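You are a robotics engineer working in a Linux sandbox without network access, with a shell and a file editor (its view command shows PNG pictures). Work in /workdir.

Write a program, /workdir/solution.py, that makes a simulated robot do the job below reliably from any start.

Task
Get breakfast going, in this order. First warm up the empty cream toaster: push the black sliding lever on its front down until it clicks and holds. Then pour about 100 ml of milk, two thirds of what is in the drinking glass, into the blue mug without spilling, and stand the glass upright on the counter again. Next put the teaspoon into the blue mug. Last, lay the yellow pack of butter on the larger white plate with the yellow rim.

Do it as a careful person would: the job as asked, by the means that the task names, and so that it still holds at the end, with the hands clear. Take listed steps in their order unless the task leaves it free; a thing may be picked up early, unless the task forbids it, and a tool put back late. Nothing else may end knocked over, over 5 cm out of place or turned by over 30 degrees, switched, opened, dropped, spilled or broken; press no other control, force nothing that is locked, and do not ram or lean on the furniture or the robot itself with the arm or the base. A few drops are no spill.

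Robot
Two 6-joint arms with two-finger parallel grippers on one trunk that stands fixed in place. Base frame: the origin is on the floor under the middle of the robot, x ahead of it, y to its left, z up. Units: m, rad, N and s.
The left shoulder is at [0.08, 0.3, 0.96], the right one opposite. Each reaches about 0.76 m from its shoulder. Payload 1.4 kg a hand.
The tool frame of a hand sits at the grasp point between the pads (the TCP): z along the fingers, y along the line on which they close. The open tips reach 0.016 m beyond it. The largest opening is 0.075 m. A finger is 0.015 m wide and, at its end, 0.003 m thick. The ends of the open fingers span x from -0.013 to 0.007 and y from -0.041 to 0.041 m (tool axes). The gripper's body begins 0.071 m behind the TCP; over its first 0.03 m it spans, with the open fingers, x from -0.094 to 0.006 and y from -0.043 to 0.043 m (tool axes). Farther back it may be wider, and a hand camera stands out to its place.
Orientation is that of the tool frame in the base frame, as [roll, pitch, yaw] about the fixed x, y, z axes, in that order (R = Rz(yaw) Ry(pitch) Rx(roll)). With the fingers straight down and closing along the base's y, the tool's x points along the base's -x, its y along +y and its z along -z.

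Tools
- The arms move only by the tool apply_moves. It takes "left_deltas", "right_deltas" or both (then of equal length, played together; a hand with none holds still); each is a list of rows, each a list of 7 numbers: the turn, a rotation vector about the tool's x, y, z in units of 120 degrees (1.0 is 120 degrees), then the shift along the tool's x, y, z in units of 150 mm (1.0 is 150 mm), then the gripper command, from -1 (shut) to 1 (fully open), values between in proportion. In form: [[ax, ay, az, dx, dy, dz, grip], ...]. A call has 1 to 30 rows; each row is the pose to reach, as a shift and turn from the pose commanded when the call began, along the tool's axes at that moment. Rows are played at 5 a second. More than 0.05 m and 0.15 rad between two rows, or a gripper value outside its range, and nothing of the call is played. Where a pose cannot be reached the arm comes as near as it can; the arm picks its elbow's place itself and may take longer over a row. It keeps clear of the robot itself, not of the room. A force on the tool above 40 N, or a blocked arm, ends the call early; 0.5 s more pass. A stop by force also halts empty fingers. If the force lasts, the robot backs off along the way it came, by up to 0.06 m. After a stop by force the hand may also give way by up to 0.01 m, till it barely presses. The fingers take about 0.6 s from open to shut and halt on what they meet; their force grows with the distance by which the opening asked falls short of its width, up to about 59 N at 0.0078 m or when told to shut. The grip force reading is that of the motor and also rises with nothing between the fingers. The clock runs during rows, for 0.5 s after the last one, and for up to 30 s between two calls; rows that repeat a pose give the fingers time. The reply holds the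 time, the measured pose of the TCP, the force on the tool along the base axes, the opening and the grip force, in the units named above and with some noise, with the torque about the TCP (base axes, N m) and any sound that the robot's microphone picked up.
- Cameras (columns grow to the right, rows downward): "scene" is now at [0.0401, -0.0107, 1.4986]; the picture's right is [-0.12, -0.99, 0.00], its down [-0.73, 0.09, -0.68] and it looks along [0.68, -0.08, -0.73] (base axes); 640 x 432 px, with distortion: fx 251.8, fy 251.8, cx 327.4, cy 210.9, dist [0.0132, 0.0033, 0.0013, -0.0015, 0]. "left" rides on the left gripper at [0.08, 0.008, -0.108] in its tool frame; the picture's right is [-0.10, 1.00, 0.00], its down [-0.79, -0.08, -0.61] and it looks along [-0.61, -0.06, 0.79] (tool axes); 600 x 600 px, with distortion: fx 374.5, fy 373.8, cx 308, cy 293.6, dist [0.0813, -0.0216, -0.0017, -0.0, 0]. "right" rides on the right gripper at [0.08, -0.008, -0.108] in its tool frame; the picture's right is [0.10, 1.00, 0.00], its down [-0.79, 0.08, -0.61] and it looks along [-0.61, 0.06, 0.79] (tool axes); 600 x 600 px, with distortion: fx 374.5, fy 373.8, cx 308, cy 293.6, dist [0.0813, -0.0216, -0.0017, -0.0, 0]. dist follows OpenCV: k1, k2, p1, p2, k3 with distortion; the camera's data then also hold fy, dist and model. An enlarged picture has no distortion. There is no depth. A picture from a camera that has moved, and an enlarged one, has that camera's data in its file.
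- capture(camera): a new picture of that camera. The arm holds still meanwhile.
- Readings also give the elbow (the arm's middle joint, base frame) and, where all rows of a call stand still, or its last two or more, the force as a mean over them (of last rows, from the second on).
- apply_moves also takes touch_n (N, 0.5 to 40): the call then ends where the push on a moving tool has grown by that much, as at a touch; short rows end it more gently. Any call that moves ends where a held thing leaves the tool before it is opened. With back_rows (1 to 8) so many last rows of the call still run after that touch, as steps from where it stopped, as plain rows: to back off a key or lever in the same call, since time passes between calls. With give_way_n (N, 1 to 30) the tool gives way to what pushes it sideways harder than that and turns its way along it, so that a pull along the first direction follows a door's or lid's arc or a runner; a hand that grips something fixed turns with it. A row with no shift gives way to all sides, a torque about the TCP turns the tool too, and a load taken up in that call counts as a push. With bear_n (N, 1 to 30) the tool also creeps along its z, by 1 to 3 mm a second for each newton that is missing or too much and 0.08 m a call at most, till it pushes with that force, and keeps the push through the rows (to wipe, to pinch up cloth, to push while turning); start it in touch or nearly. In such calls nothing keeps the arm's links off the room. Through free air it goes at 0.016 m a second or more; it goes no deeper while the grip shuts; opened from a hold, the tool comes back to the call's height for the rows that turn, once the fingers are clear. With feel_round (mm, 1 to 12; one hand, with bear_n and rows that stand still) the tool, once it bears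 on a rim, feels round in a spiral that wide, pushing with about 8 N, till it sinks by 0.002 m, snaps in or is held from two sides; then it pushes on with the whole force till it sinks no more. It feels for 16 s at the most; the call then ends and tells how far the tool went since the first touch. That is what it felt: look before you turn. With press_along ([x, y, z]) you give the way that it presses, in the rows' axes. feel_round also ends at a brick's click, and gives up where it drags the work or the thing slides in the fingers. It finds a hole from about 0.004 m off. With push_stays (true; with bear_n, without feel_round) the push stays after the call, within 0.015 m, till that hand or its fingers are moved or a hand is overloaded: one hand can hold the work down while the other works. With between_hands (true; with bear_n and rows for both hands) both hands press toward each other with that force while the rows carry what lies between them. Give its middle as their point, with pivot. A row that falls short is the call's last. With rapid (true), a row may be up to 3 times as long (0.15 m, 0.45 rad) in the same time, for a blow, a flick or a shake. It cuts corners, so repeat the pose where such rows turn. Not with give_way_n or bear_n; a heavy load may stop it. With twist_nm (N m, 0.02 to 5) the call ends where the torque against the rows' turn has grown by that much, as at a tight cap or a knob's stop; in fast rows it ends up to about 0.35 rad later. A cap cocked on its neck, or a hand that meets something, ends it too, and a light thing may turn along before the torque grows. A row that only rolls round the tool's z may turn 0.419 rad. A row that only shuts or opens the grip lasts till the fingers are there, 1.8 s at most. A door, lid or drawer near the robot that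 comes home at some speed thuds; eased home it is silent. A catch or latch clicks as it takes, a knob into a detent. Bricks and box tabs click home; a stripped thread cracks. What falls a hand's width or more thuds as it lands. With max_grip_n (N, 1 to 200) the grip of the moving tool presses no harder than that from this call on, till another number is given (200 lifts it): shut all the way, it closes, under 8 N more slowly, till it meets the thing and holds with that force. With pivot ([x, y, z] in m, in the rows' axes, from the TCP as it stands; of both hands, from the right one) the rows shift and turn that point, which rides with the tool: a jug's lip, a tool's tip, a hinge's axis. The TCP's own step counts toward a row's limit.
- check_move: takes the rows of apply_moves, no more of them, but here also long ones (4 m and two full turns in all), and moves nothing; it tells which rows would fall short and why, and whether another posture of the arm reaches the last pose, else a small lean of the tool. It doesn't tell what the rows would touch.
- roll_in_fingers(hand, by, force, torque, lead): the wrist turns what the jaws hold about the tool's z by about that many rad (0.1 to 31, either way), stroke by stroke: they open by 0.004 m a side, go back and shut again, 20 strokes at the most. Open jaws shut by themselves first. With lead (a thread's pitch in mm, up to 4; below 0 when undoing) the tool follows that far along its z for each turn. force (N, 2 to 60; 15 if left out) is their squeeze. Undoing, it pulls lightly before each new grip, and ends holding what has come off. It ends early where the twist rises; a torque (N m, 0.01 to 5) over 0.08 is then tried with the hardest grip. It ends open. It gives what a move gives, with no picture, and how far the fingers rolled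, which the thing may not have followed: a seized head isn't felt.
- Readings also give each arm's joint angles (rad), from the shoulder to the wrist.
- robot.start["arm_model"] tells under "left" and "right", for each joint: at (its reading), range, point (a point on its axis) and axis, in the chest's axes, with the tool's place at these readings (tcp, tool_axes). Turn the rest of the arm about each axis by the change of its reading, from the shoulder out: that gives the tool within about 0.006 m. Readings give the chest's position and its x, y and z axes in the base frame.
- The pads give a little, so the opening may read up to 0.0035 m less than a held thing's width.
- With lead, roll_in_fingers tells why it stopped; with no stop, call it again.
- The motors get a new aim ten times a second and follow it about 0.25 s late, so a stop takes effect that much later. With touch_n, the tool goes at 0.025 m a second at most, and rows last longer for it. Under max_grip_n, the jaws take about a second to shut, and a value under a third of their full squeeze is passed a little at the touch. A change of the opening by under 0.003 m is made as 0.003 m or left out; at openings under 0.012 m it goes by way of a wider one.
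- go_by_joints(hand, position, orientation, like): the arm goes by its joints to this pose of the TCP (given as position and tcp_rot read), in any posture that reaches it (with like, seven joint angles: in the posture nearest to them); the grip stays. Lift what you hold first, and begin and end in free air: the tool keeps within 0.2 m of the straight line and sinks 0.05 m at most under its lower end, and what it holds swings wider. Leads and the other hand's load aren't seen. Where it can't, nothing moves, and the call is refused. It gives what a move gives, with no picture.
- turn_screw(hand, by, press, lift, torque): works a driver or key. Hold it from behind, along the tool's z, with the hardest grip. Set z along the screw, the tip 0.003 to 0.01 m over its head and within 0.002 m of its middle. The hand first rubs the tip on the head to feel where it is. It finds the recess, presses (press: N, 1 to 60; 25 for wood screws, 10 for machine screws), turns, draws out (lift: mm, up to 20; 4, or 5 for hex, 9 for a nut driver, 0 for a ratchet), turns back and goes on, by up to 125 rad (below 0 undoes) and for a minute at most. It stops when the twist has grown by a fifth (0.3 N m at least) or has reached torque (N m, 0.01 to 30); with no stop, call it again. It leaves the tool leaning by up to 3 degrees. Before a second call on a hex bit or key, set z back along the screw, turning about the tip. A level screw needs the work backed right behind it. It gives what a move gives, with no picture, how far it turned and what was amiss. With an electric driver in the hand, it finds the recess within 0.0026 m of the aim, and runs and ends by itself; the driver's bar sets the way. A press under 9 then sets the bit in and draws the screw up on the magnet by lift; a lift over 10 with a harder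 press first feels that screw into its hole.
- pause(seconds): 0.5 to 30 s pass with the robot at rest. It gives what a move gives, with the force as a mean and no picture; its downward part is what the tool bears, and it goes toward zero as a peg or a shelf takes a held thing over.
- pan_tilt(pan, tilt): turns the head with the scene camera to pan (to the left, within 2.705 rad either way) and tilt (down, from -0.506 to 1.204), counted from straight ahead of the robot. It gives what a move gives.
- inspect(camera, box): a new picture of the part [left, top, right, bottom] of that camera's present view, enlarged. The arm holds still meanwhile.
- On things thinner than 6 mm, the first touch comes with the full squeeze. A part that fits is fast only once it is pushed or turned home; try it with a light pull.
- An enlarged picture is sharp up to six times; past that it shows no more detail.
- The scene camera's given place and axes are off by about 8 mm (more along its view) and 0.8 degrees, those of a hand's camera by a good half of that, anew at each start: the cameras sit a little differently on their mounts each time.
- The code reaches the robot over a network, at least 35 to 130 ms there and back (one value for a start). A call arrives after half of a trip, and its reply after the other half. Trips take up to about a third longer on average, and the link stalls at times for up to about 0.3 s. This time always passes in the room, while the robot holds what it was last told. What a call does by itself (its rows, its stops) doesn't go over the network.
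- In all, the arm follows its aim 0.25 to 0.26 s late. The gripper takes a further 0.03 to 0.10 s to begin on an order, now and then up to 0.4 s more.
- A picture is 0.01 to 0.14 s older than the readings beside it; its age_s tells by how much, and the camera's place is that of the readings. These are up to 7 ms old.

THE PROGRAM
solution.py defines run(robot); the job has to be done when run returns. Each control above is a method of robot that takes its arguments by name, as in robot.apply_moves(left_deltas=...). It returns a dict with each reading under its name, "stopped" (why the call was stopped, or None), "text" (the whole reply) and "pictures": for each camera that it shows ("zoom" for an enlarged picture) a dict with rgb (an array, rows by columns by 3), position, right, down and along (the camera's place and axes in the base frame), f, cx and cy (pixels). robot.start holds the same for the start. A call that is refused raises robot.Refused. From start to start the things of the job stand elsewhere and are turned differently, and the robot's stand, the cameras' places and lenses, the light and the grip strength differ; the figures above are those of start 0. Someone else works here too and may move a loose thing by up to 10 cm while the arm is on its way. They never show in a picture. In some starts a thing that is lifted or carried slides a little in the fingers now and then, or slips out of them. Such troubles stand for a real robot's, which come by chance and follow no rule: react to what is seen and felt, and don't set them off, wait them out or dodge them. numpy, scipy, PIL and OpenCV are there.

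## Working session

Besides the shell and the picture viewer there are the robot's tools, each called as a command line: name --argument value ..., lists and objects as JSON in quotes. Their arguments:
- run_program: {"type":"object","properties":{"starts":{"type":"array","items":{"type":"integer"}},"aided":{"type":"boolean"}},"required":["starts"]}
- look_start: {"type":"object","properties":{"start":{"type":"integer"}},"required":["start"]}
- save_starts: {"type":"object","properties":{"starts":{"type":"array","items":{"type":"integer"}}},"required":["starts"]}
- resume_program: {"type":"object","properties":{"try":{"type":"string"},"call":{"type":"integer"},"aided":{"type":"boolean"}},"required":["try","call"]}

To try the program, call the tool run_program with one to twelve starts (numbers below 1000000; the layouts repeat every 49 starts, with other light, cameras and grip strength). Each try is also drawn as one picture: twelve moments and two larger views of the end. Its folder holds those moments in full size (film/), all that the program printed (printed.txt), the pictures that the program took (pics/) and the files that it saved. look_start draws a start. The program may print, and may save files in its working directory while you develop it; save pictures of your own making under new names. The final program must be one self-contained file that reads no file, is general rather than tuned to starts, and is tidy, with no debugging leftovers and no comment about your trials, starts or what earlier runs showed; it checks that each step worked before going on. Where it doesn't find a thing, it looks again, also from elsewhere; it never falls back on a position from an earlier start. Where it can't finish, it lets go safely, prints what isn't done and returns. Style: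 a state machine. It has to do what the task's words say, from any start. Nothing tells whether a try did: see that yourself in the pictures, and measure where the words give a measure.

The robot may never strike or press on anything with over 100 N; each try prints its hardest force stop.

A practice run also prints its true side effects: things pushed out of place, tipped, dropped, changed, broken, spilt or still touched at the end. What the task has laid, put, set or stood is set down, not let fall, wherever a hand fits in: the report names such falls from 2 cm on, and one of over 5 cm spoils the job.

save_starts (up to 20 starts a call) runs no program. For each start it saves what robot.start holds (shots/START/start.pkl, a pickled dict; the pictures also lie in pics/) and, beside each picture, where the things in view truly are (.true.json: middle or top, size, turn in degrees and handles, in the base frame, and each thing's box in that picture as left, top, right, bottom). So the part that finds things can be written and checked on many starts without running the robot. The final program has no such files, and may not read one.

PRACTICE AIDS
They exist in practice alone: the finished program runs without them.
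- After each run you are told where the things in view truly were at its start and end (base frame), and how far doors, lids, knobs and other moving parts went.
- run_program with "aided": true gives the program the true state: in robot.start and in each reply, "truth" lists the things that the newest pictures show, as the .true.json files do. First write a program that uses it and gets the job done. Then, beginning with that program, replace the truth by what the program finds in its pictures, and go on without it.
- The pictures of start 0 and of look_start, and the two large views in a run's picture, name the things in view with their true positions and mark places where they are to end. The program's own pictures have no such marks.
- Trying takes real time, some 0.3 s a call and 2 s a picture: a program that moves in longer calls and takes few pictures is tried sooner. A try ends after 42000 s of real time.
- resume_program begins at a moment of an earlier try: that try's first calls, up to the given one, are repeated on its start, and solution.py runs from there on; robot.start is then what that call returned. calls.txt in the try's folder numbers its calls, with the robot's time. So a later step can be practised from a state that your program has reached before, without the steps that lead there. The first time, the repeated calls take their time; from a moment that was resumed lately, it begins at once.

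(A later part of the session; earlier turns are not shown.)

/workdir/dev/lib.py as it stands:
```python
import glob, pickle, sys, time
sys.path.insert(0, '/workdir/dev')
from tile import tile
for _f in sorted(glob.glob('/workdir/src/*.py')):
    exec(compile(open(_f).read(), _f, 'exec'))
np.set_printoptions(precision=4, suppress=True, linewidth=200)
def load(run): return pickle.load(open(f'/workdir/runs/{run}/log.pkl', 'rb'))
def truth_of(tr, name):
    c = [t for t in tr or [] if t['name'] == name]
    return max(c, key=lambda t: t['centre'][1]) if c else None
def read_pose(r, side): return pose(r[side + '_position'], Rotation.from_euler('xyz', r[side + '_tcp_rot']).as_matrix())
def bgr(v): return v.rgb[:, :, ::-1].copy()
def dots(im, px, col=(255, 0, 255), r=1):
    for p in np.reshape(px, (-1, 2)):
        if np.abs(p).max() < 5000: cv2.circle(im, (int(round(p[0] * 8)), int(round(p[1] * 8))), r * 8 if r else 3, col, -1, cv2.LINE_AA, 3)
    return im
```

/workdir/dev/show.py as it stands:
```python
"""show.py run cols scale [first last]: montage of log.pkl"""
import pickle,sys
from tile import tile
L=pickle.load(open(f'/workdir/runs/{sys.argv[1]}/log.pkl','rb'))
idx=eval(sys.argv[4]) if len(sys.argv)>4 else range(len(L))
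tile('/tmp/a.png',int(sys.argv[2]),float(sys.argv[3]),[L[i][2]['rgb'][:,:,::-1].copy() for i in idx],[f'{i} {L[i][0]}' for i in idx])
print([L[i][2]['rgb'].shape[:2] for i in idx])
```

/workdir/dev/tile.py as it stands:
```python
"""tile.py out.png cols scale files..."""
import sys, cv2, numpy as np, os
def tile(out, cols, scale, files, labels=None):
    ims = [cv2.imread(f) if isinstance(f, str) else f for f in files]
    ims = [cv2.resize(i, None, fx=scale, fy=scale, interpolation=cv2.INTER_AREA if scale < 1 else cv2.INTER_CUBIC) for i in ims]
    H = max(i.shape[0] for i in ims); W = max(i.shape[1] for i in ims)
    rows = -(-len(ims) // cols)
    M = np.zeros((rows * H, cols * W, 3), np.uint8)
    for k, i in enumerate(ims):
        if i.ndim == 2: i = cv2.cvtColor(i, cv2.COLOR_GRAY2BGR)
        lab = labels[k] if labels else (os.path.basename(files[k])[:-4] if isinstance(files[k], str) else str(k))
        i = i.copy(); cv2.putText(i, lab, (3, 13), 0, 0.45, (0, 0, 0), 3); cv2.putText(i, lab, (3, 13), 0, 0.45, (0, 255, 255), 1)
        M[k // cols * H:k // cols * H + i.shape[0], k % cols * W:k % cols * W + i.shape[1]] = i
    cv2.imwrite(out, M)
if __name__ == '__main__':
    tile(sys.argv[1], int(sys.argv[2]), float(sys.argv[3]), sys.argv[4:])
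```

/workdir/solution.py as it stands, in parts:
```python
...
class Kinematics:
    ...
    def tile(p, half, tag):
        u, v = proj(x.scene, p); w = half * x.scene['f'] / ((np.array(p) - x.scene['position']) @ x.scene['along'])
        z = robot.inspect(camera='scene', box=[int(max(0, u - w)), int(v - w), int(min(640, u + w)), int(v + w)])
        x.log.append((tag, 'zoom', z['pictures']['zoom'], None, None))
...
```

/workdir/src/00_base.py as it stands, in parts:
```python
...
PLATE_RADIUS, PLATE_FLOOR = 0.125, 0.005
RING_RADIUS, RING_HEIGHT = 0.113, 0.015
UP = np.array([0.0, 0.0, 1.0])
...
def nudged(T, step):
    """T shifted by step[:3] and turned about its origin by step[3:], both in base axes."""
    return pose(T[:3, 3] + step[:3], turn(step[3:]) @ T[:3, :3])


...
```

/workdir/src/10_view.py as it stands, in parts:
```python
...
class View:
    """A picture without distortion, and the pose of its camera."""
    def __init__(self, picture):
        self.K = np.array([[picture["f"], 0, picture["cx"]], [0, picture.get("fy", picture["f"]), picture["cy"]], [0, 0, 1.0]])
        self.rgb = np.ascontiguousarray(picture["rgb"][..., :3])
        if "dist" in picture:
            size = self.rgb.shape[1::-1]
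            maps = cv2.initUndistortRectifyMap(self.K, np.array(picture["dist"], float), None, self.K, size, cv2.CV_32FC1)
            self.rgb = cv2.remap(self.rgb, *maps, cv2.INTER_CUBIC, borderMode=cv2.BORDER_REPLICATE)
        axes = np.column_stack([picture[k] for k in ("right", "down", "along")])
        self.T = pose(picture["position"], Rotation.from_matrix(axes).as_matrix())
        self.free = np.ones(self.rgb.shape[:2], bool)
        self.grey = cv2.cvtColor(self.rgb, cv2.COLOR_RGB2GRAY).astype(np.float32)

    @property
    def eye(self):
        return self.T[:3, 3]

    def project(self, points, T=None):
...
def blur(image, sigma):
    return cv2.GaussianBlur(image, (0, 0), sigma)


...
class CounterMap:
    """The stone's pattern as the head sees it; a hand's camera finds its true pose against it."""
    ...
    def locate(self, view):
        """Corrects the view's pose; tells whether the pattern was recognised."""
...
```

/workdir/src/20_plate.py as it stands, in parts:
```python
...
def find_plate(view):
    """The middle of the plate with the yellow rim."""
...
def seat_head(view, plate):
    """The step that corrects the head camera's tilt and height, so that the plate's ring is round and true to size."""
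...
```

run_program --starts '[51,52,54,56,62,63,73,74]' --aided true

```text
start 51: the program ran to its end; ended at 43 s after 35 calls; force stops 0; side effects: none; picture: runs/007_start51/film.png
truly, at the start (base frame, m): toaster lever middle [0.761, 0.198, 1.016], slid to -0.0 (shut 0.0, open 0.076); drinking glass middle [0.54, -0.2, 0.945], turned 0.0 degrees; enamel mug middle [0.494, -0.402, 0.93], turned -90.0 degrees; breakfast counter top [0.77, -1.25, 0.89], turned -90.0 degrees; teaspoon middle [0.493, 0.191, 0.897], turned 128.0 degrees; butter pack middle [0.549, 0.338, 0.91], turned -52.0 degrees; plate middle [0.58, -0.02, 0.899], turned 0.0 degrees; toaster browning dial middle [0.655, 0.157, 0.928], turned to 100.0 degrees (shut 0.0, open 250.0); cutlery drawer middle [0.681, 0.108, 0.724], slid to 0.0 (shut 0.0, open 0.359); enamel mug middle [0.543, -0.624, 0.93], turned 160.0 degrees; toaster middle [0.792, 0.201, 0.985], turned -84.0 degrees; kettle switch middle [0.707, -0.163, 0.928], turned to 0.0 degrees (shut 0.0, open 14.0); tea drawer middle [0.681, -0.435, 0.724], slid to 0.0 (shut 0.0, open 0.359)
truly, at the end (base frame, m): toaster lever middle [0.761, 0.198, 1.016], slid to -0.0 (shut 0.0, open 0.076); drinking glass middle [0.54, -0.2, 0.945], turned 0.0 degrees; enamel mug middle [0.494, -0.402, 0.93], turned -90.0 degrees; breakfast counter top [0.77, -1.25, 0.89], turned -90.0 degrees; teaspoon middle [0.493, 0.191, 0.897], turned 128.0 degrees; butter pack middle [0.574, 0.241, 0.91], turned -52.0 degrees; plate middle [0.58, -0.02, 0.899], turned 0.0 degrees; kettle switch middle [0.707, -0.163, 0.928], turned to 0.0 degrees (shut 0.0, open 14.0); kettle middle [0.807, -0.163, 1.004], turned -104.0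 degrees; kettle base middle [0.814, -0.133, 0.901], turned -104.0 degrees; kettle lid middle [0.814, -0.136, 1.105], turned to -0.0 degrees (shut 0.0, open 82.0); coffee jug middle [0.742, -0.497, 0.996], turned 176.0 degrees; toaster cancel button middle [0.653, 0.217, 0.928], slid to -0.0 (shut 0.0, open 0.002); tea drawer middle [0.681, -0.435, 0.724], slid to 0.0 (shut 0.0, open 0.359); toaster browning dial middle [0.655, 0.157, 0.928], turned to 100.0 degrees (shut 0.0, open 250.0); enamel mug middle [0.543, -0.624, 0.93], turned 160.0 degrees
truly, parts that move: toaster lever slides from 0 (shut) to 76 (open) mm: -0 at the start, -0 to -0 on the way, -0 at the end; toaster browning dial turns from 0 (shut) to 250 (open) degrees: 100 at the start, 100 to 100 on the way, 100 at the end; cutlery drawer slides from 0 (shut) to 359 (open) mm: 0 at the start, 0 to 0 on the way, 0 at the end; kettle switch turns from 0 (shut) to 14 (open) degrees: 0 at the start, 0 to 0 on the way, 0 at the end; tea drawer slides from 0 (shut) to 359 (open) mm: 0 at the start, 0 to 0 on the way, 0 at the end; kettle lid turns from 0 (shut) to 82 (open) degrees: -0 at the start, -0 to -0 on the way, -0 at the end; toaster cancel button slides from 0 (shut) to 2 (open) mm: -0 at the start, -0 to -0 on the way, -0 at the end; coffee machine lid turns from 0 (shut) to 100 (open) degrees: -0 at the start, -0 to -0 on the way, -0 at the end

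start 52: the program ran to its end; ended at 41 s after 35 calls; force stops 0; side effects: none; picture: runs/007_start52/film.png
truly, at the start (base frame, m): toaster lever middle [0.761, 0.198, 1.016], slid to -0.0 (shut 0.0, open 0.076); drinking glass middle [0.599, -0.202, 0.945], turned -160.0 degrees; enamel mug middle [0.502, -0.405, 0.93], turned 160.0 degrees; breakfast counter top [0.77, -1.25, 0.89], turned -90.0 degrees; teaspoon middle [0.522, 0.184, 0.897], turned 54.0 degrees; butter pack middle [0.525, 0.351, 0.91], turned 31.0 degrees; plate middle [0.58, -0.02, 0.899], turned 0.0 degrees; kettle switch middle [0.707, -0.163, 0.928], turned to 0.0 degrees (shut 0.0, open 14.0); tea drawer middle [0.681, -0.435, 0.724], slid to 0.0 (shut 0.0, open 0.359); enamel mug middle [0.543, -0.624, 0.93], turned 160.0 degrees; toaster browning dial middle [0.655, 0.157, 0.928], turned to 100.0 degrees (shut 0.0, open 250.0); coffee jug middle [0.742, -0.497, 0.996], turned 176.0 degrees; kettle middle [0.807, -0.163, 1.004], turned -104.0 degrees; kettle base middle [0.814, -0.133, 0.901], turned -104.0 degrees
truly, at the end (base frame, m): toaster lever middle [0.761, 0.198, 1.016], slid to -0.0 (shut 0.0, open 0.076); drinking glass middle [0.599, -0.202, 0.945], turned -160.0 degrees; enamel mug middle [0.502, -0.405, 0.93], turned 160.0 degrees; teaspoon middle [0.522, 0.184, 0.897], turned 54.0 degrees; butter pack middle [0.525, 0.351, 0.91], turned 31.0 degrees; plate middle [0.58, -0.02, 0.899], turned 0.0 degrees; kettle switch middle [0.707, -0.163, 0.928], turned to 0.0 degrees (shut 0.0, open 14.0); kettle middle [0.807, -0.163, 1.004], turned -104.0 degrees; kettle base middle [0.814, -0.133, 0.901], turned -104.0 degrees; kettle lid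 middle [0.814, -0.136, 1.105], turned to -0.0 degrees (shut 0.0, open 82.0); coffee jug middle [0.742, -0.497, 0.996], turned 176.0 degrees; tea drawer middle [0.681, -0.435, 0.724], slid to 0.0 (shut 0.0, open 0.359); coffee machine switch middle [0.681, -0.551, 0.908], turned to -7.0 degrees (shut -7.0, open 7.0); toaster browning dial middle [0.655, 0.157, 0.928], turned to 100.0 degrees (shut 0.0, open 250.0); toaster cancel button middle [0.653, 0.217, 0.928], slid to -0.0 (shut 0.0, open 0.002); enamel mug middle [0.543, -0.624, 0.93], turned 160.0 degrees
truly, parts that move: toaster lever slides from 0 (shut) to 76 (open) mm: -0 at the start, -0 to -0 on the way, -0 at the end; kettle switch turns from 0 (shut) to 14 (open) degrees: 0 at the start, 0 to 0 on the way, 0 at the end; tea drawer slides from 0 (shut) to 359 (open) mm: 0 at the start, 0 to 0 on the way, 0 at the end; toaster browning dial turns from 0 (shut) to 250 (open) degrees: 100 at the start, 100 to 100 on the way, 100 at the end; cutlery drawer slides from 0 (shut) to 359 (open) mm: 0 at the start, 0 to 0 on the way, 0 at the end; kettle lid turns from 0 (shut) to 82 (open) degrees: -0 at the start, -0 to -0 on the way, -0 at the end; toaster cancel button slides from 0 (shut) to 2 (open) mm: -0 at the start, -0 to -0 on the way, -0 at the end; coffee machine switch turns from -7 (shut) to 7 (open) degrees: -7 at the start, -7 to -7 on the way, -7 at the end

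start 54: the program ran to its end; ended at 40 s after 35 calls; force stops 0; side effects: none; picture: runs/007_start54/film.png
truly, at the start (base frame, m): toaster lever middle [0.761, 0.198, 1.016], slid to -0.0 (shut 0.0, open 0.076); drinking glass middle [0.559, -0.257, 0.945], turned 13.0 degrees; enamel mug middle [0.551, -0.38, 0.93], turned -164.0 degrees; teaspoon middle [0.555, 0.239, 0.897], turned 74.0 degrees; butter pack middle [0.488, 0.367, 0.91], turned -177.0 degrees; plate middle [0.58, -0.02, 0.899], turned 0.0 degrees; kettle switch middle [0.707, -0.163, 0.928], turned to 0.0 degrees (shut 0.0, open 14.0); tea drawer middle [0.681, -0.435, 0.724], slid to 0.0 (shut 0.0, open 0.359); enamel mug middle [0.543, -0.624, 0.93], turned 160.0 degrees; toaster browning dial middle [0.655, 0.157, 0.928], turned to 100.0 degrees (shut 0.0, open 250.0); coffee machine switch middle [0.681, -0.551, 0.908], turned to -7.0 degrees (shut -7.0, open 7.0); coffee jug middle [0.742, -0.497, 0.996], turned 176.0 degrees; kettle middle [0.807, -0.163, 1.004], turned -104.0 degrees; kettle base middle [0.814, -0.133, 0.901], turned -104.0 degrees
truly, at the end (base frame, m): toaster lever middle [0.761, 0.198, 1.016], slid to -0.0 (shut 0.0, open 0.076); drinking glass middle [0.559, -0.257, 0.945], turned 13.0 degrees; enamel mug middle [0.551, -0.38, 0.93], turned -164.0 degrees; teaspoon middle [0.555, 0.239, 0.897], turned 74.0 degrees; butter pack middle [0.488, 0.367, 0.91], turned -177.0 degrees; plate middle [0.58, -0.02, 0.899], turned 0.0 degrees; kettle switch middle [0.707, -0.163, 0.928], turned to 0.0 degrees (shut 0.0, open 14.0); kettle middle [0.807, -0.163, 1.004], turned -104.0 degrees; coffee jug middle [0.742, -0.497, 0.996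], turned 176.0 degrees; kettle lid middle [0.814, -0.136, 1.105], turned to -0.0 degrees (shut 0.0, open 82.0); kettle base middle [0.814, -0.133, 0.901], turned -104.0 degrees; enamel mug middle [0.543, -0.624, 0.93], turned 160.0 degrees; tea drawer middle [0.681, -0.435, 0.724], slid to 0.0 (shut 0.0, open 0.359); toaster cancel button middle [0.653, 0.217, 0.928], slid to -0.0 (shut 0.0, open 0.002); coffee machine middle [0.802, -0.501, 1.037], turned -94.0 degrees; toaster browning dial middle [0.655, 0.157, 0.928], turned to 100.0 degrees (shut 0.0, open 250.0)
truly, parts that move: toaster lever slides from 0 (shut) to 76 (open) mm: -0 at the start, -0 to -0 on the way, -0 at the end; kettle switch turns from 0 (shut) to 14 (open) degrees: 0 at the start, 0 to 0 on the way, 0 at the end; tea drawer slides from 0 (shut) to 359 (open) mm: 0 at the start, 0 to 0 on the way, 0 at the end; toaster browning dial turns from 0 (shut) to 250 (open) degrees: 100 at the start, 100 to 100 on the way, 100 at the end; coffee machine switch turns from -7 (shut) to 7 (open) degrees: -7 at the start, -7 to -7 on the way, -7 at the end; cutlery drawer slides from 0 (shut) to 359 (open) mm: 0 at the start, 0 to 0 on the way, 0 at the end; kettle lid turns from 0 (shut) to 82 (open) degrees: -0 at the start, -0 to -0 on the way, -0 at the end; toaster cancel button slides from 0 (shut) to 2 (open) mm: -0 at the start, -0 to -0 on the way, -0 at the end

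start 56: the program ran to its end; ended at 42 s after 35 calls; force stops 0; side effects: none; picture: runs/007_start56/film.png
truly, at the start (base frame, m): toaster lever middle [0.811, 0.148, 1.016], slid to -0.0 (shut 0.0, open 0.076); drinking glass middle [0.551, -0.257, 0.945], turned 114.0 degrees; enamel mug middle [0.68, -0.337, 0.93], turned -69.0 degrees; teaspoon middle [0.562, 0.102, 0.897], turned -15.0 degrees; butter pack middle [0.561, 0.298, 0.91], turned -142.0 degrees; plate middle [0.63, -0.07, 0.899], turned 0.0 degrees; toaster browning dial middle [0.705, 0.107, 0.928], turned to 100.0 degrees (shut 0.0, open 250.0); kettle switch middle [0.757, -0.213, 0.928], turned to 0.0 degrees (shut 0.0, open 14.0); tea drawer middle [0.731, -0.485, 0.724], slid to 0.0 (shut 0.0, open 0.359); enamel mug middle [0.593, -0.674, 0.93], turned 160.0 degrees; cutlery drawer middle [0.731, 0.058, 0.724], slid to 0.0 (shut 0.0, open 0.359)
truly, at the end (base frame, m): toaster lever middle [0.811, 0.148, 1.016], slid to -0.0 (shut 0.0, open 0.076); drinking glass middle [0.551, -0.257, 0.945], turned 114.0 degrees; enamel mug middle [0.68, -0.337, 0.93], turned -69.0 degrees; teaspoon middle [0.562, 0.102, 0.897], turned -15.0 degrees; butter pack middle [0.561, 0.298, 0.91], turned -142.0 degrees; plate middle [0.63, -0.07, 0.899], turned 0.0 degrees; kettle switch middle [0.757, -0.213, 0.928], turned to 0.0 degrees (shut 0.0, open 14.0); kettle middle [0.857, -0.213, 1.004], turned -104.0 degrees; kettle lid middle [0.864, -0.186, 1.105], turned to -0.0 degrees (shut 0.0, open 82.0); kettle base middle [0.864, -0.183, 0.901], turned -104.0 degrees; coffee jug middle [0.792, -0.547, 0.996], turned 176.0 degrees; enamel mug middle [0.593, -0.674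, 0.93], turned 160.0 degrees; tea drawer middle [0.731, -0.485, 0.724], slid to 0.0 (shut 0.0, open 0.359); toaster browning dial middle [0.705, 0.107, 0.928], turned to 100.0 degrees (shut 0.0, open 250.0)
truly, parts that move: toaster lever slides from 0 (shut) to 76 (open) mm: -0 at the start, -0 to -0 on the way, -0 at the end; toaster browning dial turns from 0 (shut) to 250 (open) degrees: 100 at the start, 100 to 100 on the way, 100 at the end; kettle switch turns from 0 (shut) to 14 (open) degrees: 0 at the start, 0 to 0 on the way, 0 at the end; tea drawer slides from 0 (shut) to 359 (open) mm: 0 at the start, 0 to 0 on the way, 0 at the end; cutlery drawer slides from 0 (shut) to 359 (open) mm: 0 at the start, 0 to 0 on the way, 0 at the end; kettle lid turns from 0 (shut) to 82 (open) degrees: -0 at the start, -0 to -0 on the way, -0 at the end; toaster cancel button slides from 0 (shut) to 2 (open) mm: -0 at the start, -0 to -0 on the way, -0 at the end; coffee machine switch turns from -7 (shut) to 7 (open) degrees: -7 at the start, -7 to -7 on the way, -7 at the end

start 62: the program ran to its end; ended at 40 s after 35 calls; force stops 0; side effects: none; picture: runs/007_start62/film.png
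truly, at the start (base frame, m): toaster lever middle [0.761, 0.248, 1.016], slid to -0.0 (shut 0.0, open 0.076); drinking glass middle [0.613, -0.158, 0.945], turned 166.0 degrees; enamel mug middle [0.508, -0.215, 0.93], turned -86.0 degrees; teaspoon middle [0.508, 0.215, 0.897], turned 19.0 degrees; butter pack middle [0.526, 0.322, 0.91], turned 46.0 degrees; plate middle [0.58, 0.03, 0.899], turned 0.0 degrees; toaster browning dial middle [0.655, 0.207, 0.928], turned to 100.0 degrees (shut 0.0, open 250.0); enamel mug middle [0.543, -0.574, 0.93], turned 160.0 degrees; tea drawer middle [0.681, -0.385, 0.724], slid to 0.0 (shut 0.0, open 0.359); cutlery drawer middle [0.681, 0.158, 0.724], slid to 0.0 (shut 0.0, open 0.359); kettle switch middle [0.707, -0.113, 0.928], turned to 0.0 degrees (shut 0.0, open 14.0); coffee jug middle [0.742, -0.447, 0.996], turned 176.0 degrees; toaster middle [0.792, 0.251, 0.985], turned -84.0 degrees
truly, at the end (base frame, m): toaster lever middle [0.761, 0.248, 1.016], slid to -0.0 (shut 0.0, open 0.076); drinking glass middle [0.613, -0.158, 0.945], turned 166.0 degrees; enamel mug middle [0.508, -0.215, 0.93], turned -86.0 degrees; breakfast counter top [0.77, -1.2, 0.89], turned -90.0 degrees; teaspoon middle [0.508, 0.215, 0.897], turned 19.0 degrees; butter pack middle [0.526, 0.322, 0.91], turned 46.0 degrees; plate middle [0.58, 0.03, 0.899], turned 0.0 degrees; kettle switch middle [0.707, -0.113, 0.928], turned to 0.0 degrees (shut 0.0, open 14.0); kettle middle [0.807, -0.113, 1.004], turned -104.0 degrees; kettle base middle [0.814, -0.083, 0.901], turned -104.0 degrees; kettle lid middle [0.814, -0.086, 1.105], turned to -0.0 degrees (shut 0.0, open 82.0); coffee jug middle [0.742, -0.447, 0.996], turned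 176.0 degrees; tea drawer middle [0.681, -0.385, 0.724], slid to 0.0 (shut 0.0, open 0.359); toaster cancel button middle [0.653, 0.267, 0.928], slid to -0.0 (shut 0.0, open 0.002); enamel mug middle [0.543, -0.574, 0.93], turned 160.0 degrees; toaster browning dial middle [0.655, 0.207, 0.928], turned to 100.0 degrees (shut 0.0, open 250.0)
truly, parts that move: toaster lever slides from 0 (shut) to 76 (open) mm: -0 at the start, -0 to -0 on the way, -0 at the end; toaster browning dial turns from 0 (shut) to 250 (open) degrees: 100 at the start, 100 to 100 on the way, 100 at the end; tea drawer slides from 0 (shut) to 359 (open) mm: 0 at the start, 0 to 0 on the way, 0 at the end; cutlery drawer slides from 0 (shut) to 359 (open) mm: 0 at the start, 0 to 0 on the way, 0 at the end; kettle switch turns from 0 (shut) to 14 (open) degrees: 0 at the start, 0 to 0 on the way, 0 at the end; coffee machine switch turns from -7 (shut) to 7 (open) degrees: -7 at the start, -7 to -7 on the way, -7 at the end; kettle lid turns from 0 (shut) to 82 (open) degrees: -0 at the start, -0 to -0 on the way, -0 at the end; toaster cancel button slides from 0 (shut) to 2 (open) mm: -0 at the start, -0 to -0 on the way, -0 at the end

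start 63: the program ran to its end; ended at 40 s after 35 calls; force stops 0; side effects: none; picture: runs/007_start63/film.png
truly, at the start (base frame, m): toaster lever middle [0.811, 0.248, 1.016], slid to -0.0 (shut 0.0, open 0.076); drinking glass middle [0.565, -0.165, 0.945], turned 78.0 degrees; enamel mug middle [0.555, -0.274, 0.93], turned -172.0 degrees; teaspoon middle [0.588, 0.274, 0.897], turned -55.0 degrees; butter pack middle [0.595, 0.405, 0.91], turned -84.0 degrees; plate middle [0.63, 0.03, 0.899], turned 0.0 degrees; toaster browning dial middle [0.705, 0.207, 0.928], turned to 100.0 degrees (shut 0.0, open 250.0); enamel mug middle [0.593, -0.574, 0.93], turned 160.0 degrees; tea drawer middle [0.731, -0.385, 0.724], slid to 0.0 (shut 0.0, open 0.359); coffee machine switch middle [0.731, -0.501, 0.908], turned to -7.0 degrees (shut -7.0, open 7.0); cutlery drawer middle [0.731, 0.158, 0.724], slid to 0.0 (shut 0.0, open 0.359); kettle switch middle [0.757, -0.113, 0.928], turned to 0.0 degrees (shut 0.0, open 14.0); coffee jug middle [0.792, -0.447, 0.996], turned 176.0 degrees
truly, at the end (base frame, m): toaster lever middle [0.811, 0.248, 1.016], slid to -0.0 (shut 0.0, open 0.076); drinking glass middle [0.565, -0.165, 0.945], turned 78.0 degrees; enamel mug middle [0.555, -0.274, 0.93], turned -172.0 degrees; teaspoon middle [0.588, 0.274, 0.897], turned -55.0 degrees; butter pack middle [0.595, 0.405, 0.91], turned -84.0 degrees; plate middle [0.63, 0.03, 0.899], turned 0.0 degrees; kettle switch middle [0.757, -0.113, 0.928], turned to 0.0 degrees (shut 0.0, open 14.0); kettle middle [0.857, -0.113, 1.004], turned -104.0 degrees; kettle base middle [0.864, -0.083, 0.901], turned -104.0 degrees; kettle lid middle [0.864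, -0.086, 1.105], turned to -0.0 degrees (shut 0.0, open 82.0); coffee jug middle [0.792, -0.447, 0.996], turned 176.0 degrees; coffee machine switch middle [0.731, -0.501, 0.908], turned to -7.0 degrees (shut -7.0, open 7.0); enamel mug middle [0.593, -0.574, 0.93], turned 160.0 degrees; tea drawer middle [0.731, -0.385, 0.724], slid to 0.0 (shut 0.0, open 0.359); toaster cancel button middle [0.703, 0.267, 0.928], slid to -0.0 (shut 0.0, open 0.002)
truly, parts that move: toaster lever slides from 0 (shut) to 76 (open) mm: -0 at the start, -0 to -0 on the way, -0 at the end; toaster browning dial turns from 0 (shut) to 250 (open) degrees: 100 at the start, 100 to 100 on the way, 100 at the end; tea drawer slides from 0 (shut) to 359 (open) mm: 0 at the start, 0 to 0 on the way, 0 at the end; coffee machine switch turns from -7 (shut) to 7 (open) degrees: -7 at the start, -7 to -7 on the way, -7 at the end; cutlery drawer slides from 0 (shut) to 359 (open) mm: 0 at the start, 0 to 0 on the way, 0 at the end; kettle switch turns from 0 (shut) to 14 (open) degrees: 0 at the start, 0 to 0 on the way, 0 at the end; kettle lid turns from 0 (shut) to 82 (open) degrees: -0 at the start, -0 to -0 on the way, -0 at the end; toaster cancel button slides from 0 (shut) to 2 (open) mm: -0 at the start, -0 to -0 on the way, -0 at the end

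start 73: the program ran to its end; ended at 41 s after 35 calls; force stops 0; side effects: none; picture: runs/007_start73/film.png
truly, at the start (base frame, m): toaster lever middle [0.811, 0.248, 1.016], slid to -0.0 (shut 0.0, open 0.076); drinking glass middle [0.543, -0.25, 0.945], turned 103.0 degrees; enamel mug middle [0.662, -0.239, 0.93], turned 178.0 degrees; teaspoon middle [0.553, 0.242, 0.897], turned 72.0 degrees; butter pack middle [0.644, 0.349, 0.91], turned -92.0 degrees; plate middle [0.63, 0.03, 0.899], turned 0.0 degrees; toaster browning dial middle [0.705, 0.207, 0.928], turned to 100.0 degrees (shut 0.0, open 250.0); enamel mug middle [0.593, -0.574, 0.93], turned 160.0 degrees; tea drawer middle [0.731, -0.385, 0.724], slid to 0.0 (shut 0.0, open 0.359); cutlery drawer middle [0.731, 0.158, 0.724], slid to 0.0 (shut 0.0, open 0.359); kettle switch middle [0.757, -0.113, 0.928], turned to 0.0 degrees (shut 0.0, open 14.0); coffee jug middle [0.792, -0.447, 0.996], turned 176.0 degrees
truly, at the end (base frame, m): toaster lever middle [0.811, 0.248, 1.016], slid to -0.0 (shut 0.0, open 0.076); drinking glass middle [0.543, -0.25, 0.945], turned 103.0 degrees; enamel mug middle [0.662, -0.239, 0.93], turned 178.0 degrees; teaspoon middle [0.553, 0.242, 0.897], turned 72.0 degrees; butter pack middle [0.644, 0.349, 0.91], turned -92.0 degrees; plate middle [0.63, 0.03, 0.899], turned 0.0 degrees; kettle switch middle [0.757, -0.113, 0.928], turned to 0.0 degrees (shut 0.0, open 14.0); enamel mug middle [0.593, -0.574, 0.93], turned 160.0 degrees; coffee machine switch middle [0.731, -0.501, 0.908], turned to -7.0 degrees (shut -7.0, open 7.0); coffee jug middle [0.792, -0.447, 0.996], turned 176.0 degrees; tea drawer middle [0.731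, -0.385, 0.724], slid to 0.0 (shut 0.0, open 0.359); kettle middle [0.857, -0.113, 1.004], turned -104.0 degrees; toaster cancel button middle [0.703, 0.267, 0.928], slid to -0.0 (shut 0.0, open 0.002); kettle base middle [0.864, -0.083, 0.901], turned -104.0 degrees; kettle lid middle [0.864, -0.086, 1.105], turned to -0.0 degrees (shut 0.0, open 82.0); toaster browning dial middle [0.705, 0.207, 0.928], turned to 100.0 degrees (shut 0.0, open 250.0)
truly, parts that move: toaster lever slides from 0 (shut) to 76 (open) mm: -0 at the start, -0 to -0 on the way, -0 at the end; toaster browning dial turns from 0 (shut) to 250 (open) degrees: 100 at the start, 100 to 100 on the way, 100 at the end; tea drawer slides from 0 (shut) to 359 (open) mm: 0 at the start, 0 to 0 on the way, 0 at the end; cutlery drawer slides from 0 (shut) to 359 (open) mm: 0 at the start, 0 to 0 on the way, 0 at the end; kettle switch turns from 0 (shut) to 14 (open) degrees: 0 at the start, 0 to 0 on the way, 0 at the end; kettle lid turns from 0 (shut) to 82 (open) degrees: -0 at the start, -0 to -0 on the way, -0 at the end; toaster cancel button slides from 0 (shut) to 2 (open) mm: -0 at the start, -0 to -0 on the way, -0 at the end; coffee machine switch turns from -7 (shut) to 7 (open) degrees: -7 at the start, -7 to -7 on the way, -7 at the end

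start 74: the program ran to its end; ended at 43 s after 35 calls; force stops 0; side effects: none; picture: runs/007_start74/film.png
truly, at the start (base frame, m): toaster lever middle [0.761, 0.248, 1.016], slid to -0.0 (shut 0.0, open 0.076); drinking glass middle [0.584, -0.153, 0.945], turned -175.0 degrees; enamel mug middle [0.56, -0.415, 0.93], turned -84.0 degrees; breakfast counter top [0.77, -1.2, 0.89], turned -90.0 degrees; teaspoon middle [0.478, 0.281, 0.897], turned 110.0 degrees; butter pack middle [0.655, 0.401, 0.91], turned -172.0 degrees; plate middle [0.58, 0.03, 0.899], turned 0.0 degrees; toaster browning dial middle [0.655, 0.207, 0.928], turned to 100.0 degrees (shut 0.0, open 250.0); enamel mug middle [0.543, -0.574, 0.93], turned 160.0 degrees; tea drawer middle [0.681, -0.385, 0.724], slid to 0.0 (shut 0.0, open 0.359); cutlery drawer middle [0.681, 0.158, 0.724], slid to 0.0 (shut 0.0, open 0.359); kettle switch middle [0.707, -0.113, 0.928], turned to 0.0 degrees (shut 0.0, open 14.0); coffee jug middle [0.742, -0.447, 0.996], turned 176.0 degrees; toaster middle [0.792, 0.251, 0.985], turned -84.0 degrees
truly, at the end (base frame, m): toaster lever middle [0.761, 0.248, 1.016], slid to -0.0 (shut 0.0, open 0.076); drinking glass middle [0.584, -0.153, 0.945], turned -175.0 degrees; enamel mug middle [0.56, -0.415, 0.93], turned -84.0 degrees; teaspoon middle [0.478, 0.281, 0.897], turned 110.0 degrees; butter pack middle [0.655, 0.401, 0.91], turned -172.0 degrees; plate middle [0.58, 0.03, 0.899], turned 0.0 degrees; kettle switch middle [0.707, -0.113, 0.928], turned to 0.0 degrees (shut 0.0, open 14.0); kettle middle [0.807, -0.113, 1.004], turned -104.0 degrees; kettle base middle [0.814, -0.083, 0.901], turned -104.0 degrees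; kettle lid middle [0.814, -0.086, 1.105], turned to -0.0 degrees (shut 0.0, open 82.0); coffee jug middle [0.742, -0.447, 0.996], turned 176.0 degrees; tea drawer middle [0.681, -0.385, 0.724], slid to 0.0 (shut 0.0, open 0.359); coffee machine switch middle [0.681, -0.501, 0.908], turned to -7.0 degrees (shut -7.0, open 7.0); toaster cancel button middle [0.653, 0.267, 0.928], slid to -0.0 (shut 0.0, open 0.002); enamel mug middle [0.543, -0.574, 0.93], turned 160.0 degrees; toaster browning dial middle [0.655, 0.207, 0.928], turned to 100.0 degrees (shut 0.0, open 250.0)
truly, parts that move: toaster lever slides from 0 (shut) to 76 (open) mm: -0 at the start, -0 to -0 on the way, -0 at the end; toaster browning dial turns from 0 (shut) to 250 (open) degrees: 100 at the start, 100 to 100 on the way, 100 at the end; tea drawer slides from 0 (shut) to 359 (open) mm: 0 at the start, 0 to 0 on the way, 0 at the end; cutlery drawer slides from 0 (shut) to 359 (open) mm: 0 at the start, 0 to 0 on the way, 0 at the end; kettle switch turns from 0 (shut) to 14 (open) degrees: 0 at the start, 0 to 0 on the way, 0 at the end; kettle lid turns from 0 (shut) to 82 (open) degrees: -0 at the start, -0 to -0 on the way, -0 at the end; toaster cancel button slides from 0 (shut) to 2 (open) mm: -0 at the start, -0 to -0 on the way, -0 at the end; coffee machine switch turns from -7 (shut) to 7 (open) degrees: -7 at the start, -7 to -7 on the way, -7 at the end
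```

```bash
cd /workdir
python3 - <<'E'
import sys; sys.path.insert(0,'/workdir/dev')
from lib import *
runs=['007_start%d'%s for s in (51,52,54,56,62,63,73,74)]
ims=[];lab=[]
for run in runs:
    L=load(run)
    for tag in ('teaspoon','drinking glass'):
        l=[l for l in L if l[0]==tag][0]; im=l[2]['rgb'][20:415,120:520,::-1]; ims.append(cv2.resize(im,(330,330),interpolation=cv2.INTER_AREA)); lab.append(run[9:]+tag)
    for tag in ('glass30',):
        l=[l for l in L if l[0]==tag][0]; im=l[2]['rgb'][0:400,100:500,::-1]; ims.append(cv2.resize(im,(330,330),interpolation=cv2.INTER_AREA)); lab.append(tag)
tile('/tmp/a.png',6,1,ims,lab)
E
```

```text
(no output)
```

View /tmp/a.png

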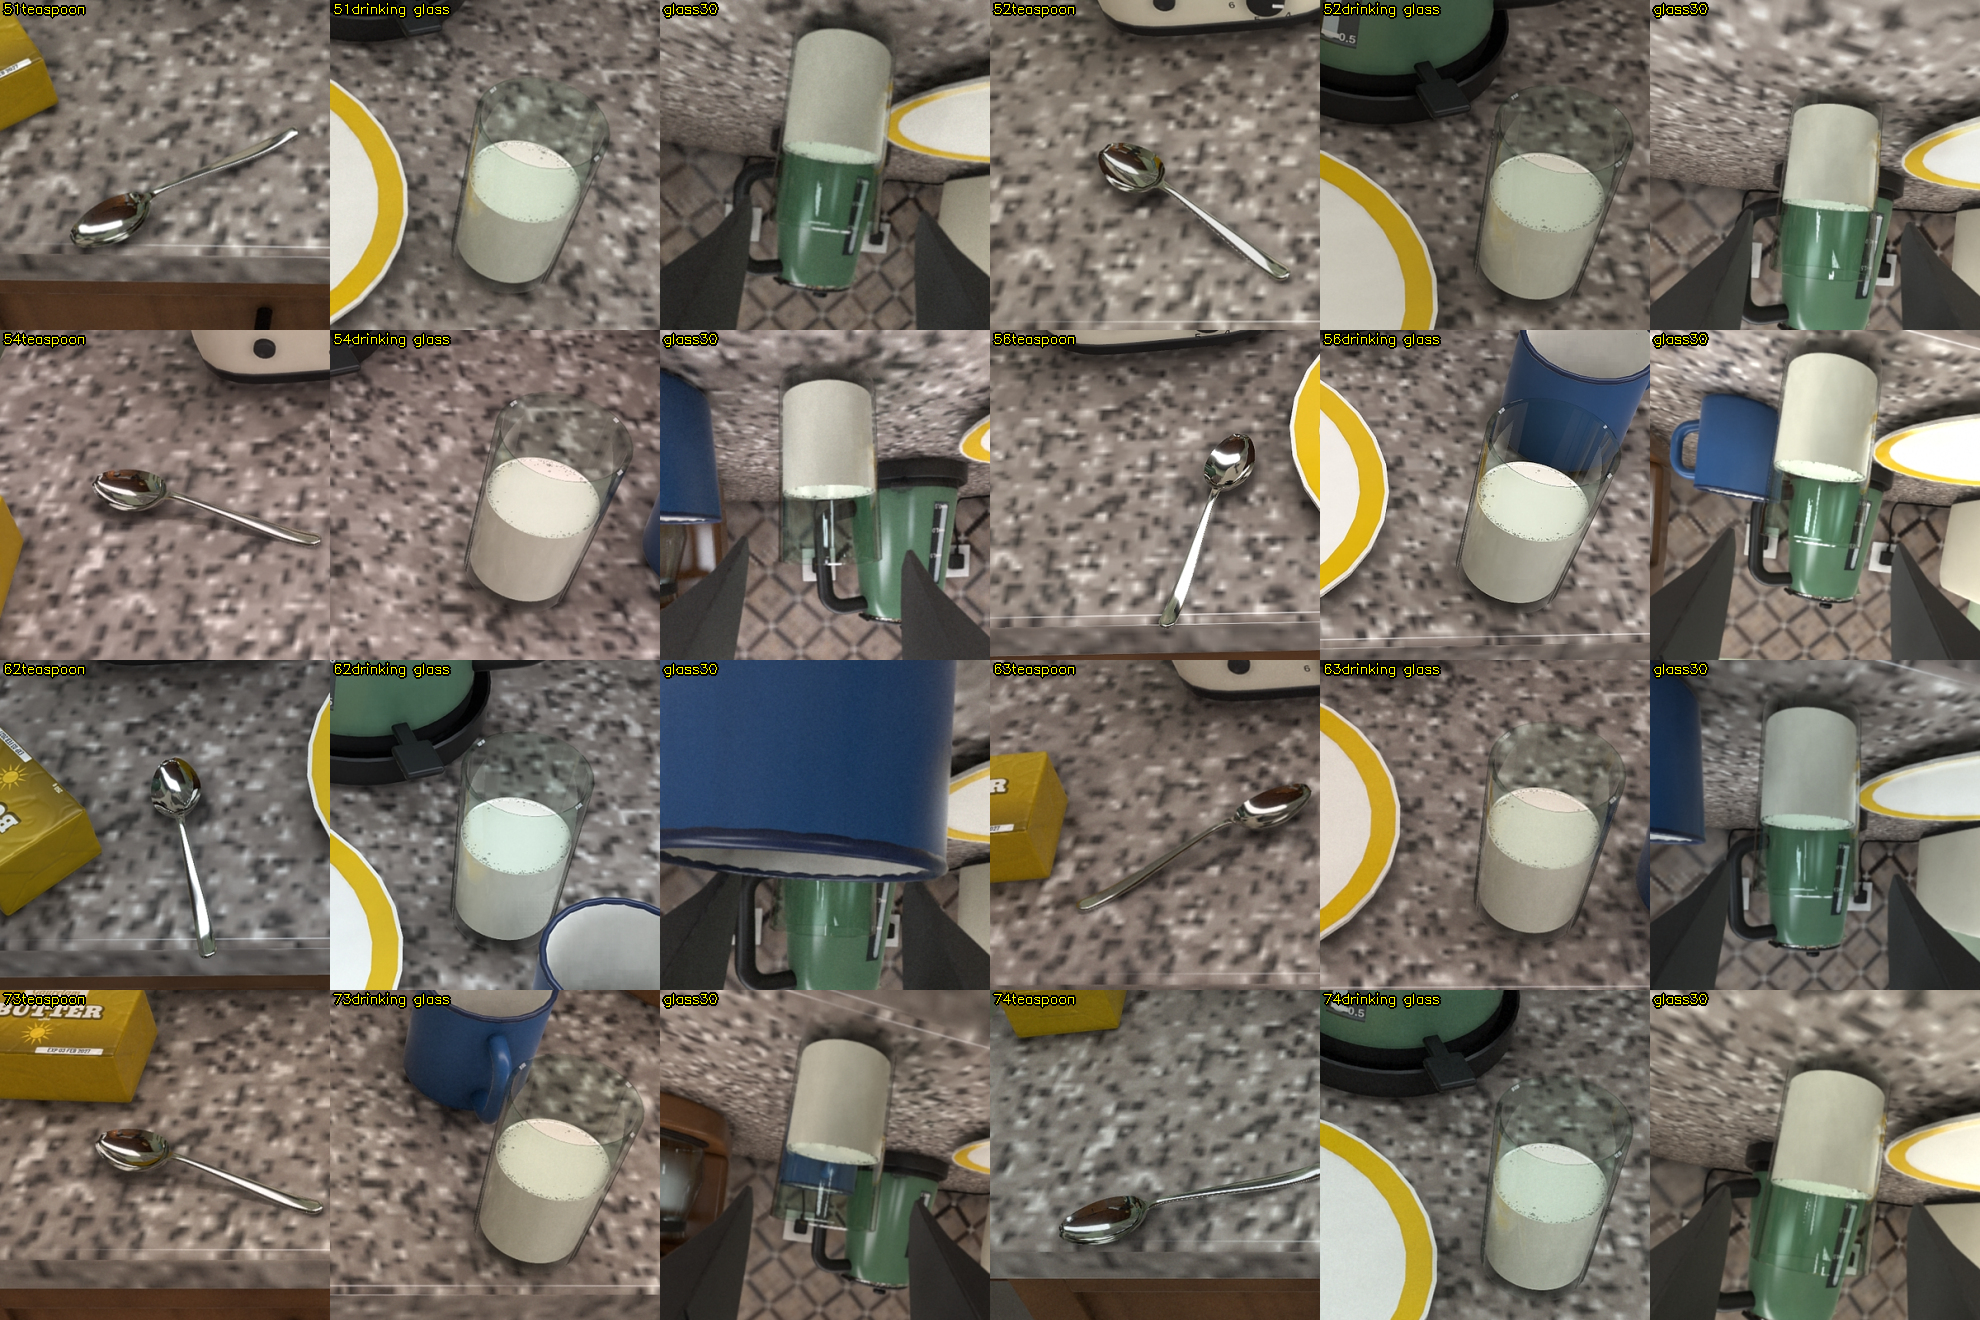

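```bash
cd /workdir; sed -i 's/RING_RADIUS, RING_HEIGHT = 0.113, 0.015/RING_RADIUS, RING_HEIGHT = 0.1137, 0.0137/' src/00_base.py
python3 - <<'E'
s=open('/workdir/src/10_view.py').read()
s=s.replace('''        if "dist" in picture:
            size = self.rgb.shape[1::-1]
            maps = cv2.initUndistortRectifyMap(self.K, np.array(picture["dist"], float), None, self.K, size, cv2.CV_32FC1)
            self.rgb = cv2.remap(self.rgb, *maps, cv2.INTER_CUBIC, borderMode=cv2.BORDER_REPLICATE)
''','''        self.free = np.ones(self.rgb.shape[:2], bool)
        if "dist" in picture:
            lens, size = self.K.copy(), self.rgb.shape[1::-1]
            maps = cv2.initUndistortRectifyMap(lens, np.array(picture["dist"], float), None, self.K, size, cv2.CV_32FC1)
            self.rgb = cv2.remap(self.rgb, *maps, cv2.INTER_CUBIC, borderMode=cv2.BORDER_REPLICATE)
            self.free = cv2.remap(self.free.astype(np.uint8), *maps, cv2.INTER_NEAREST) > 0
''').replace('''        self.free = np.ones(self.rgb.shape[:2], bool)
        self.grey''','''        self.grey''').replace("lens, size = self.K.copy(), self.rgb.shape[1::-1]","size = self.rgb.shape[1::-1]").replace("Map(lens,","Map(self.K,")
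open('/workdir/src/10_view.py','w').write(s)
E
cat > dev/prep.py <<'E'
"""Caches localised views of the survey runs."""
from lib import *
out={}
for run in ['006_start0','006_start1','006_start4']+['007_start%d'%s for s in (51,52,54,56,62,63,73,74)]:
    L=load(run)
    tiles=[View(l[2]) for l in L if l[0]=='tile']
    p=find_plate(tiles[1]); st=seat_head(tiles[1],p)
    for v in tiles: v.T=nudged(v.T,st)
    p2=find_plate(tiles[1]); tp=np.array(truth_of(L[2][3],'plate')['centre'])
    M=CounterMap(tiles); V=[]; fails=[]
    for tag,cam,c,tr,r in L:
        if tag=='start': continue
        v=View(c); T0=v.T
        if cam in('left','right'):
            v.free[400:]=False
            if not M.locate(v): fails.append((tag,M.last)); continue
        else: v.T=nudged(v.T,st)
        V.append(dict(tag=tag,cam=cam,pic=c,T=v.T,T0=T0,truth=tr or L[2][3],r=r))
    print(run,(p2-tp)[:2],round(st[2],4),np.degrees(st[3:5]).round(2),fails)
    out[run[9:]]=dict(views=V,offset=(p2-tp)*[1,1,0],plate=p2)
pickle.dump(out,open('/tmp/prep.pkl','wb'))
E
cat >> dev/lib.py <<'E'
def prepared():
    D = pickle.load(open('/tmp/prep.pkl', 'rb'))
    for s, d in D.items():
        for w in d['views']:
            v = View(w['pic']); v.T = w['T']
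            if w['cam'] in ('left', 'right'): v.free[420:] = False
            w['view'] = v
    return D
E
cd dev; python3 prep.py; python3 - <<'E'
from lib import *
D=prepared(); ims=[];lab=[]
for s in ('1','51','63','74'):
    for w in D[s]['views']:
        if w['tag'] in('teaspoon','spoon far','spoon70') or (w['tag']=='tile' and not lab or lab and w['tag']=='tile' and not lab[-1].startswith(s)):
            v=w['view']; g=blur(v.grey,0.6); e=np.abs(g-blur(g,1.3))/(blur(g,12)+10)
            ims.append(np.clip(e*2500,0,255).astype(np.uint8)[:435]); lab.append(s+w['tag'])
tile('/tmp/a.png',3,0.85,ims,lab)
E
```

```text
006_start0 [-0.0019  0.0166] -0.0064 [ 0.26 -0.22] []
006_start1 [-0.0181  0.0038] -0.0162 [0.46 0.22] []
006_start4 [-0.008   0.0095] 0.0063 [-0.08  0.06] []
007_start51 [-0.0004 -0.0051] 0.0011 [-1.08 -0.12] []
007_start52 [-0.0193 -0.002 ] -0.0127 [ 0.36 -0.62] [('plate', (np.int64(14), 23, np.float64(0.02701686421408609))), ('glass30', (np.int64(88), 89, np.float64(0.11533233327120294)))]
007_start54 [ 0.0011 -0.0005] -0.0009 [0.23 0.03] []Traceback (most recent call last):
  File "/workdir/dev/prep.py", line 16, in <module>
    if not M.locate(v): fails.append((tag,M.last)); continue
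                                          ^^^^^^
AttributeError: 'CounterMap' object has no attribute 'last'
Traceback (most recent call last):
  File "<stdin>", line 2, in <module>
  File "/workdir/dev/lib.py", line 18, in prepared
    D = pickle.load(open('/tmp/prep.pkl', 'rb'))
                    ~~~~^^^^^^^^^^^^^^^^^^^^^^^
FileNotFoundError: [Errno 2] No such file or directory: '/tmp/prep.pkl'
```

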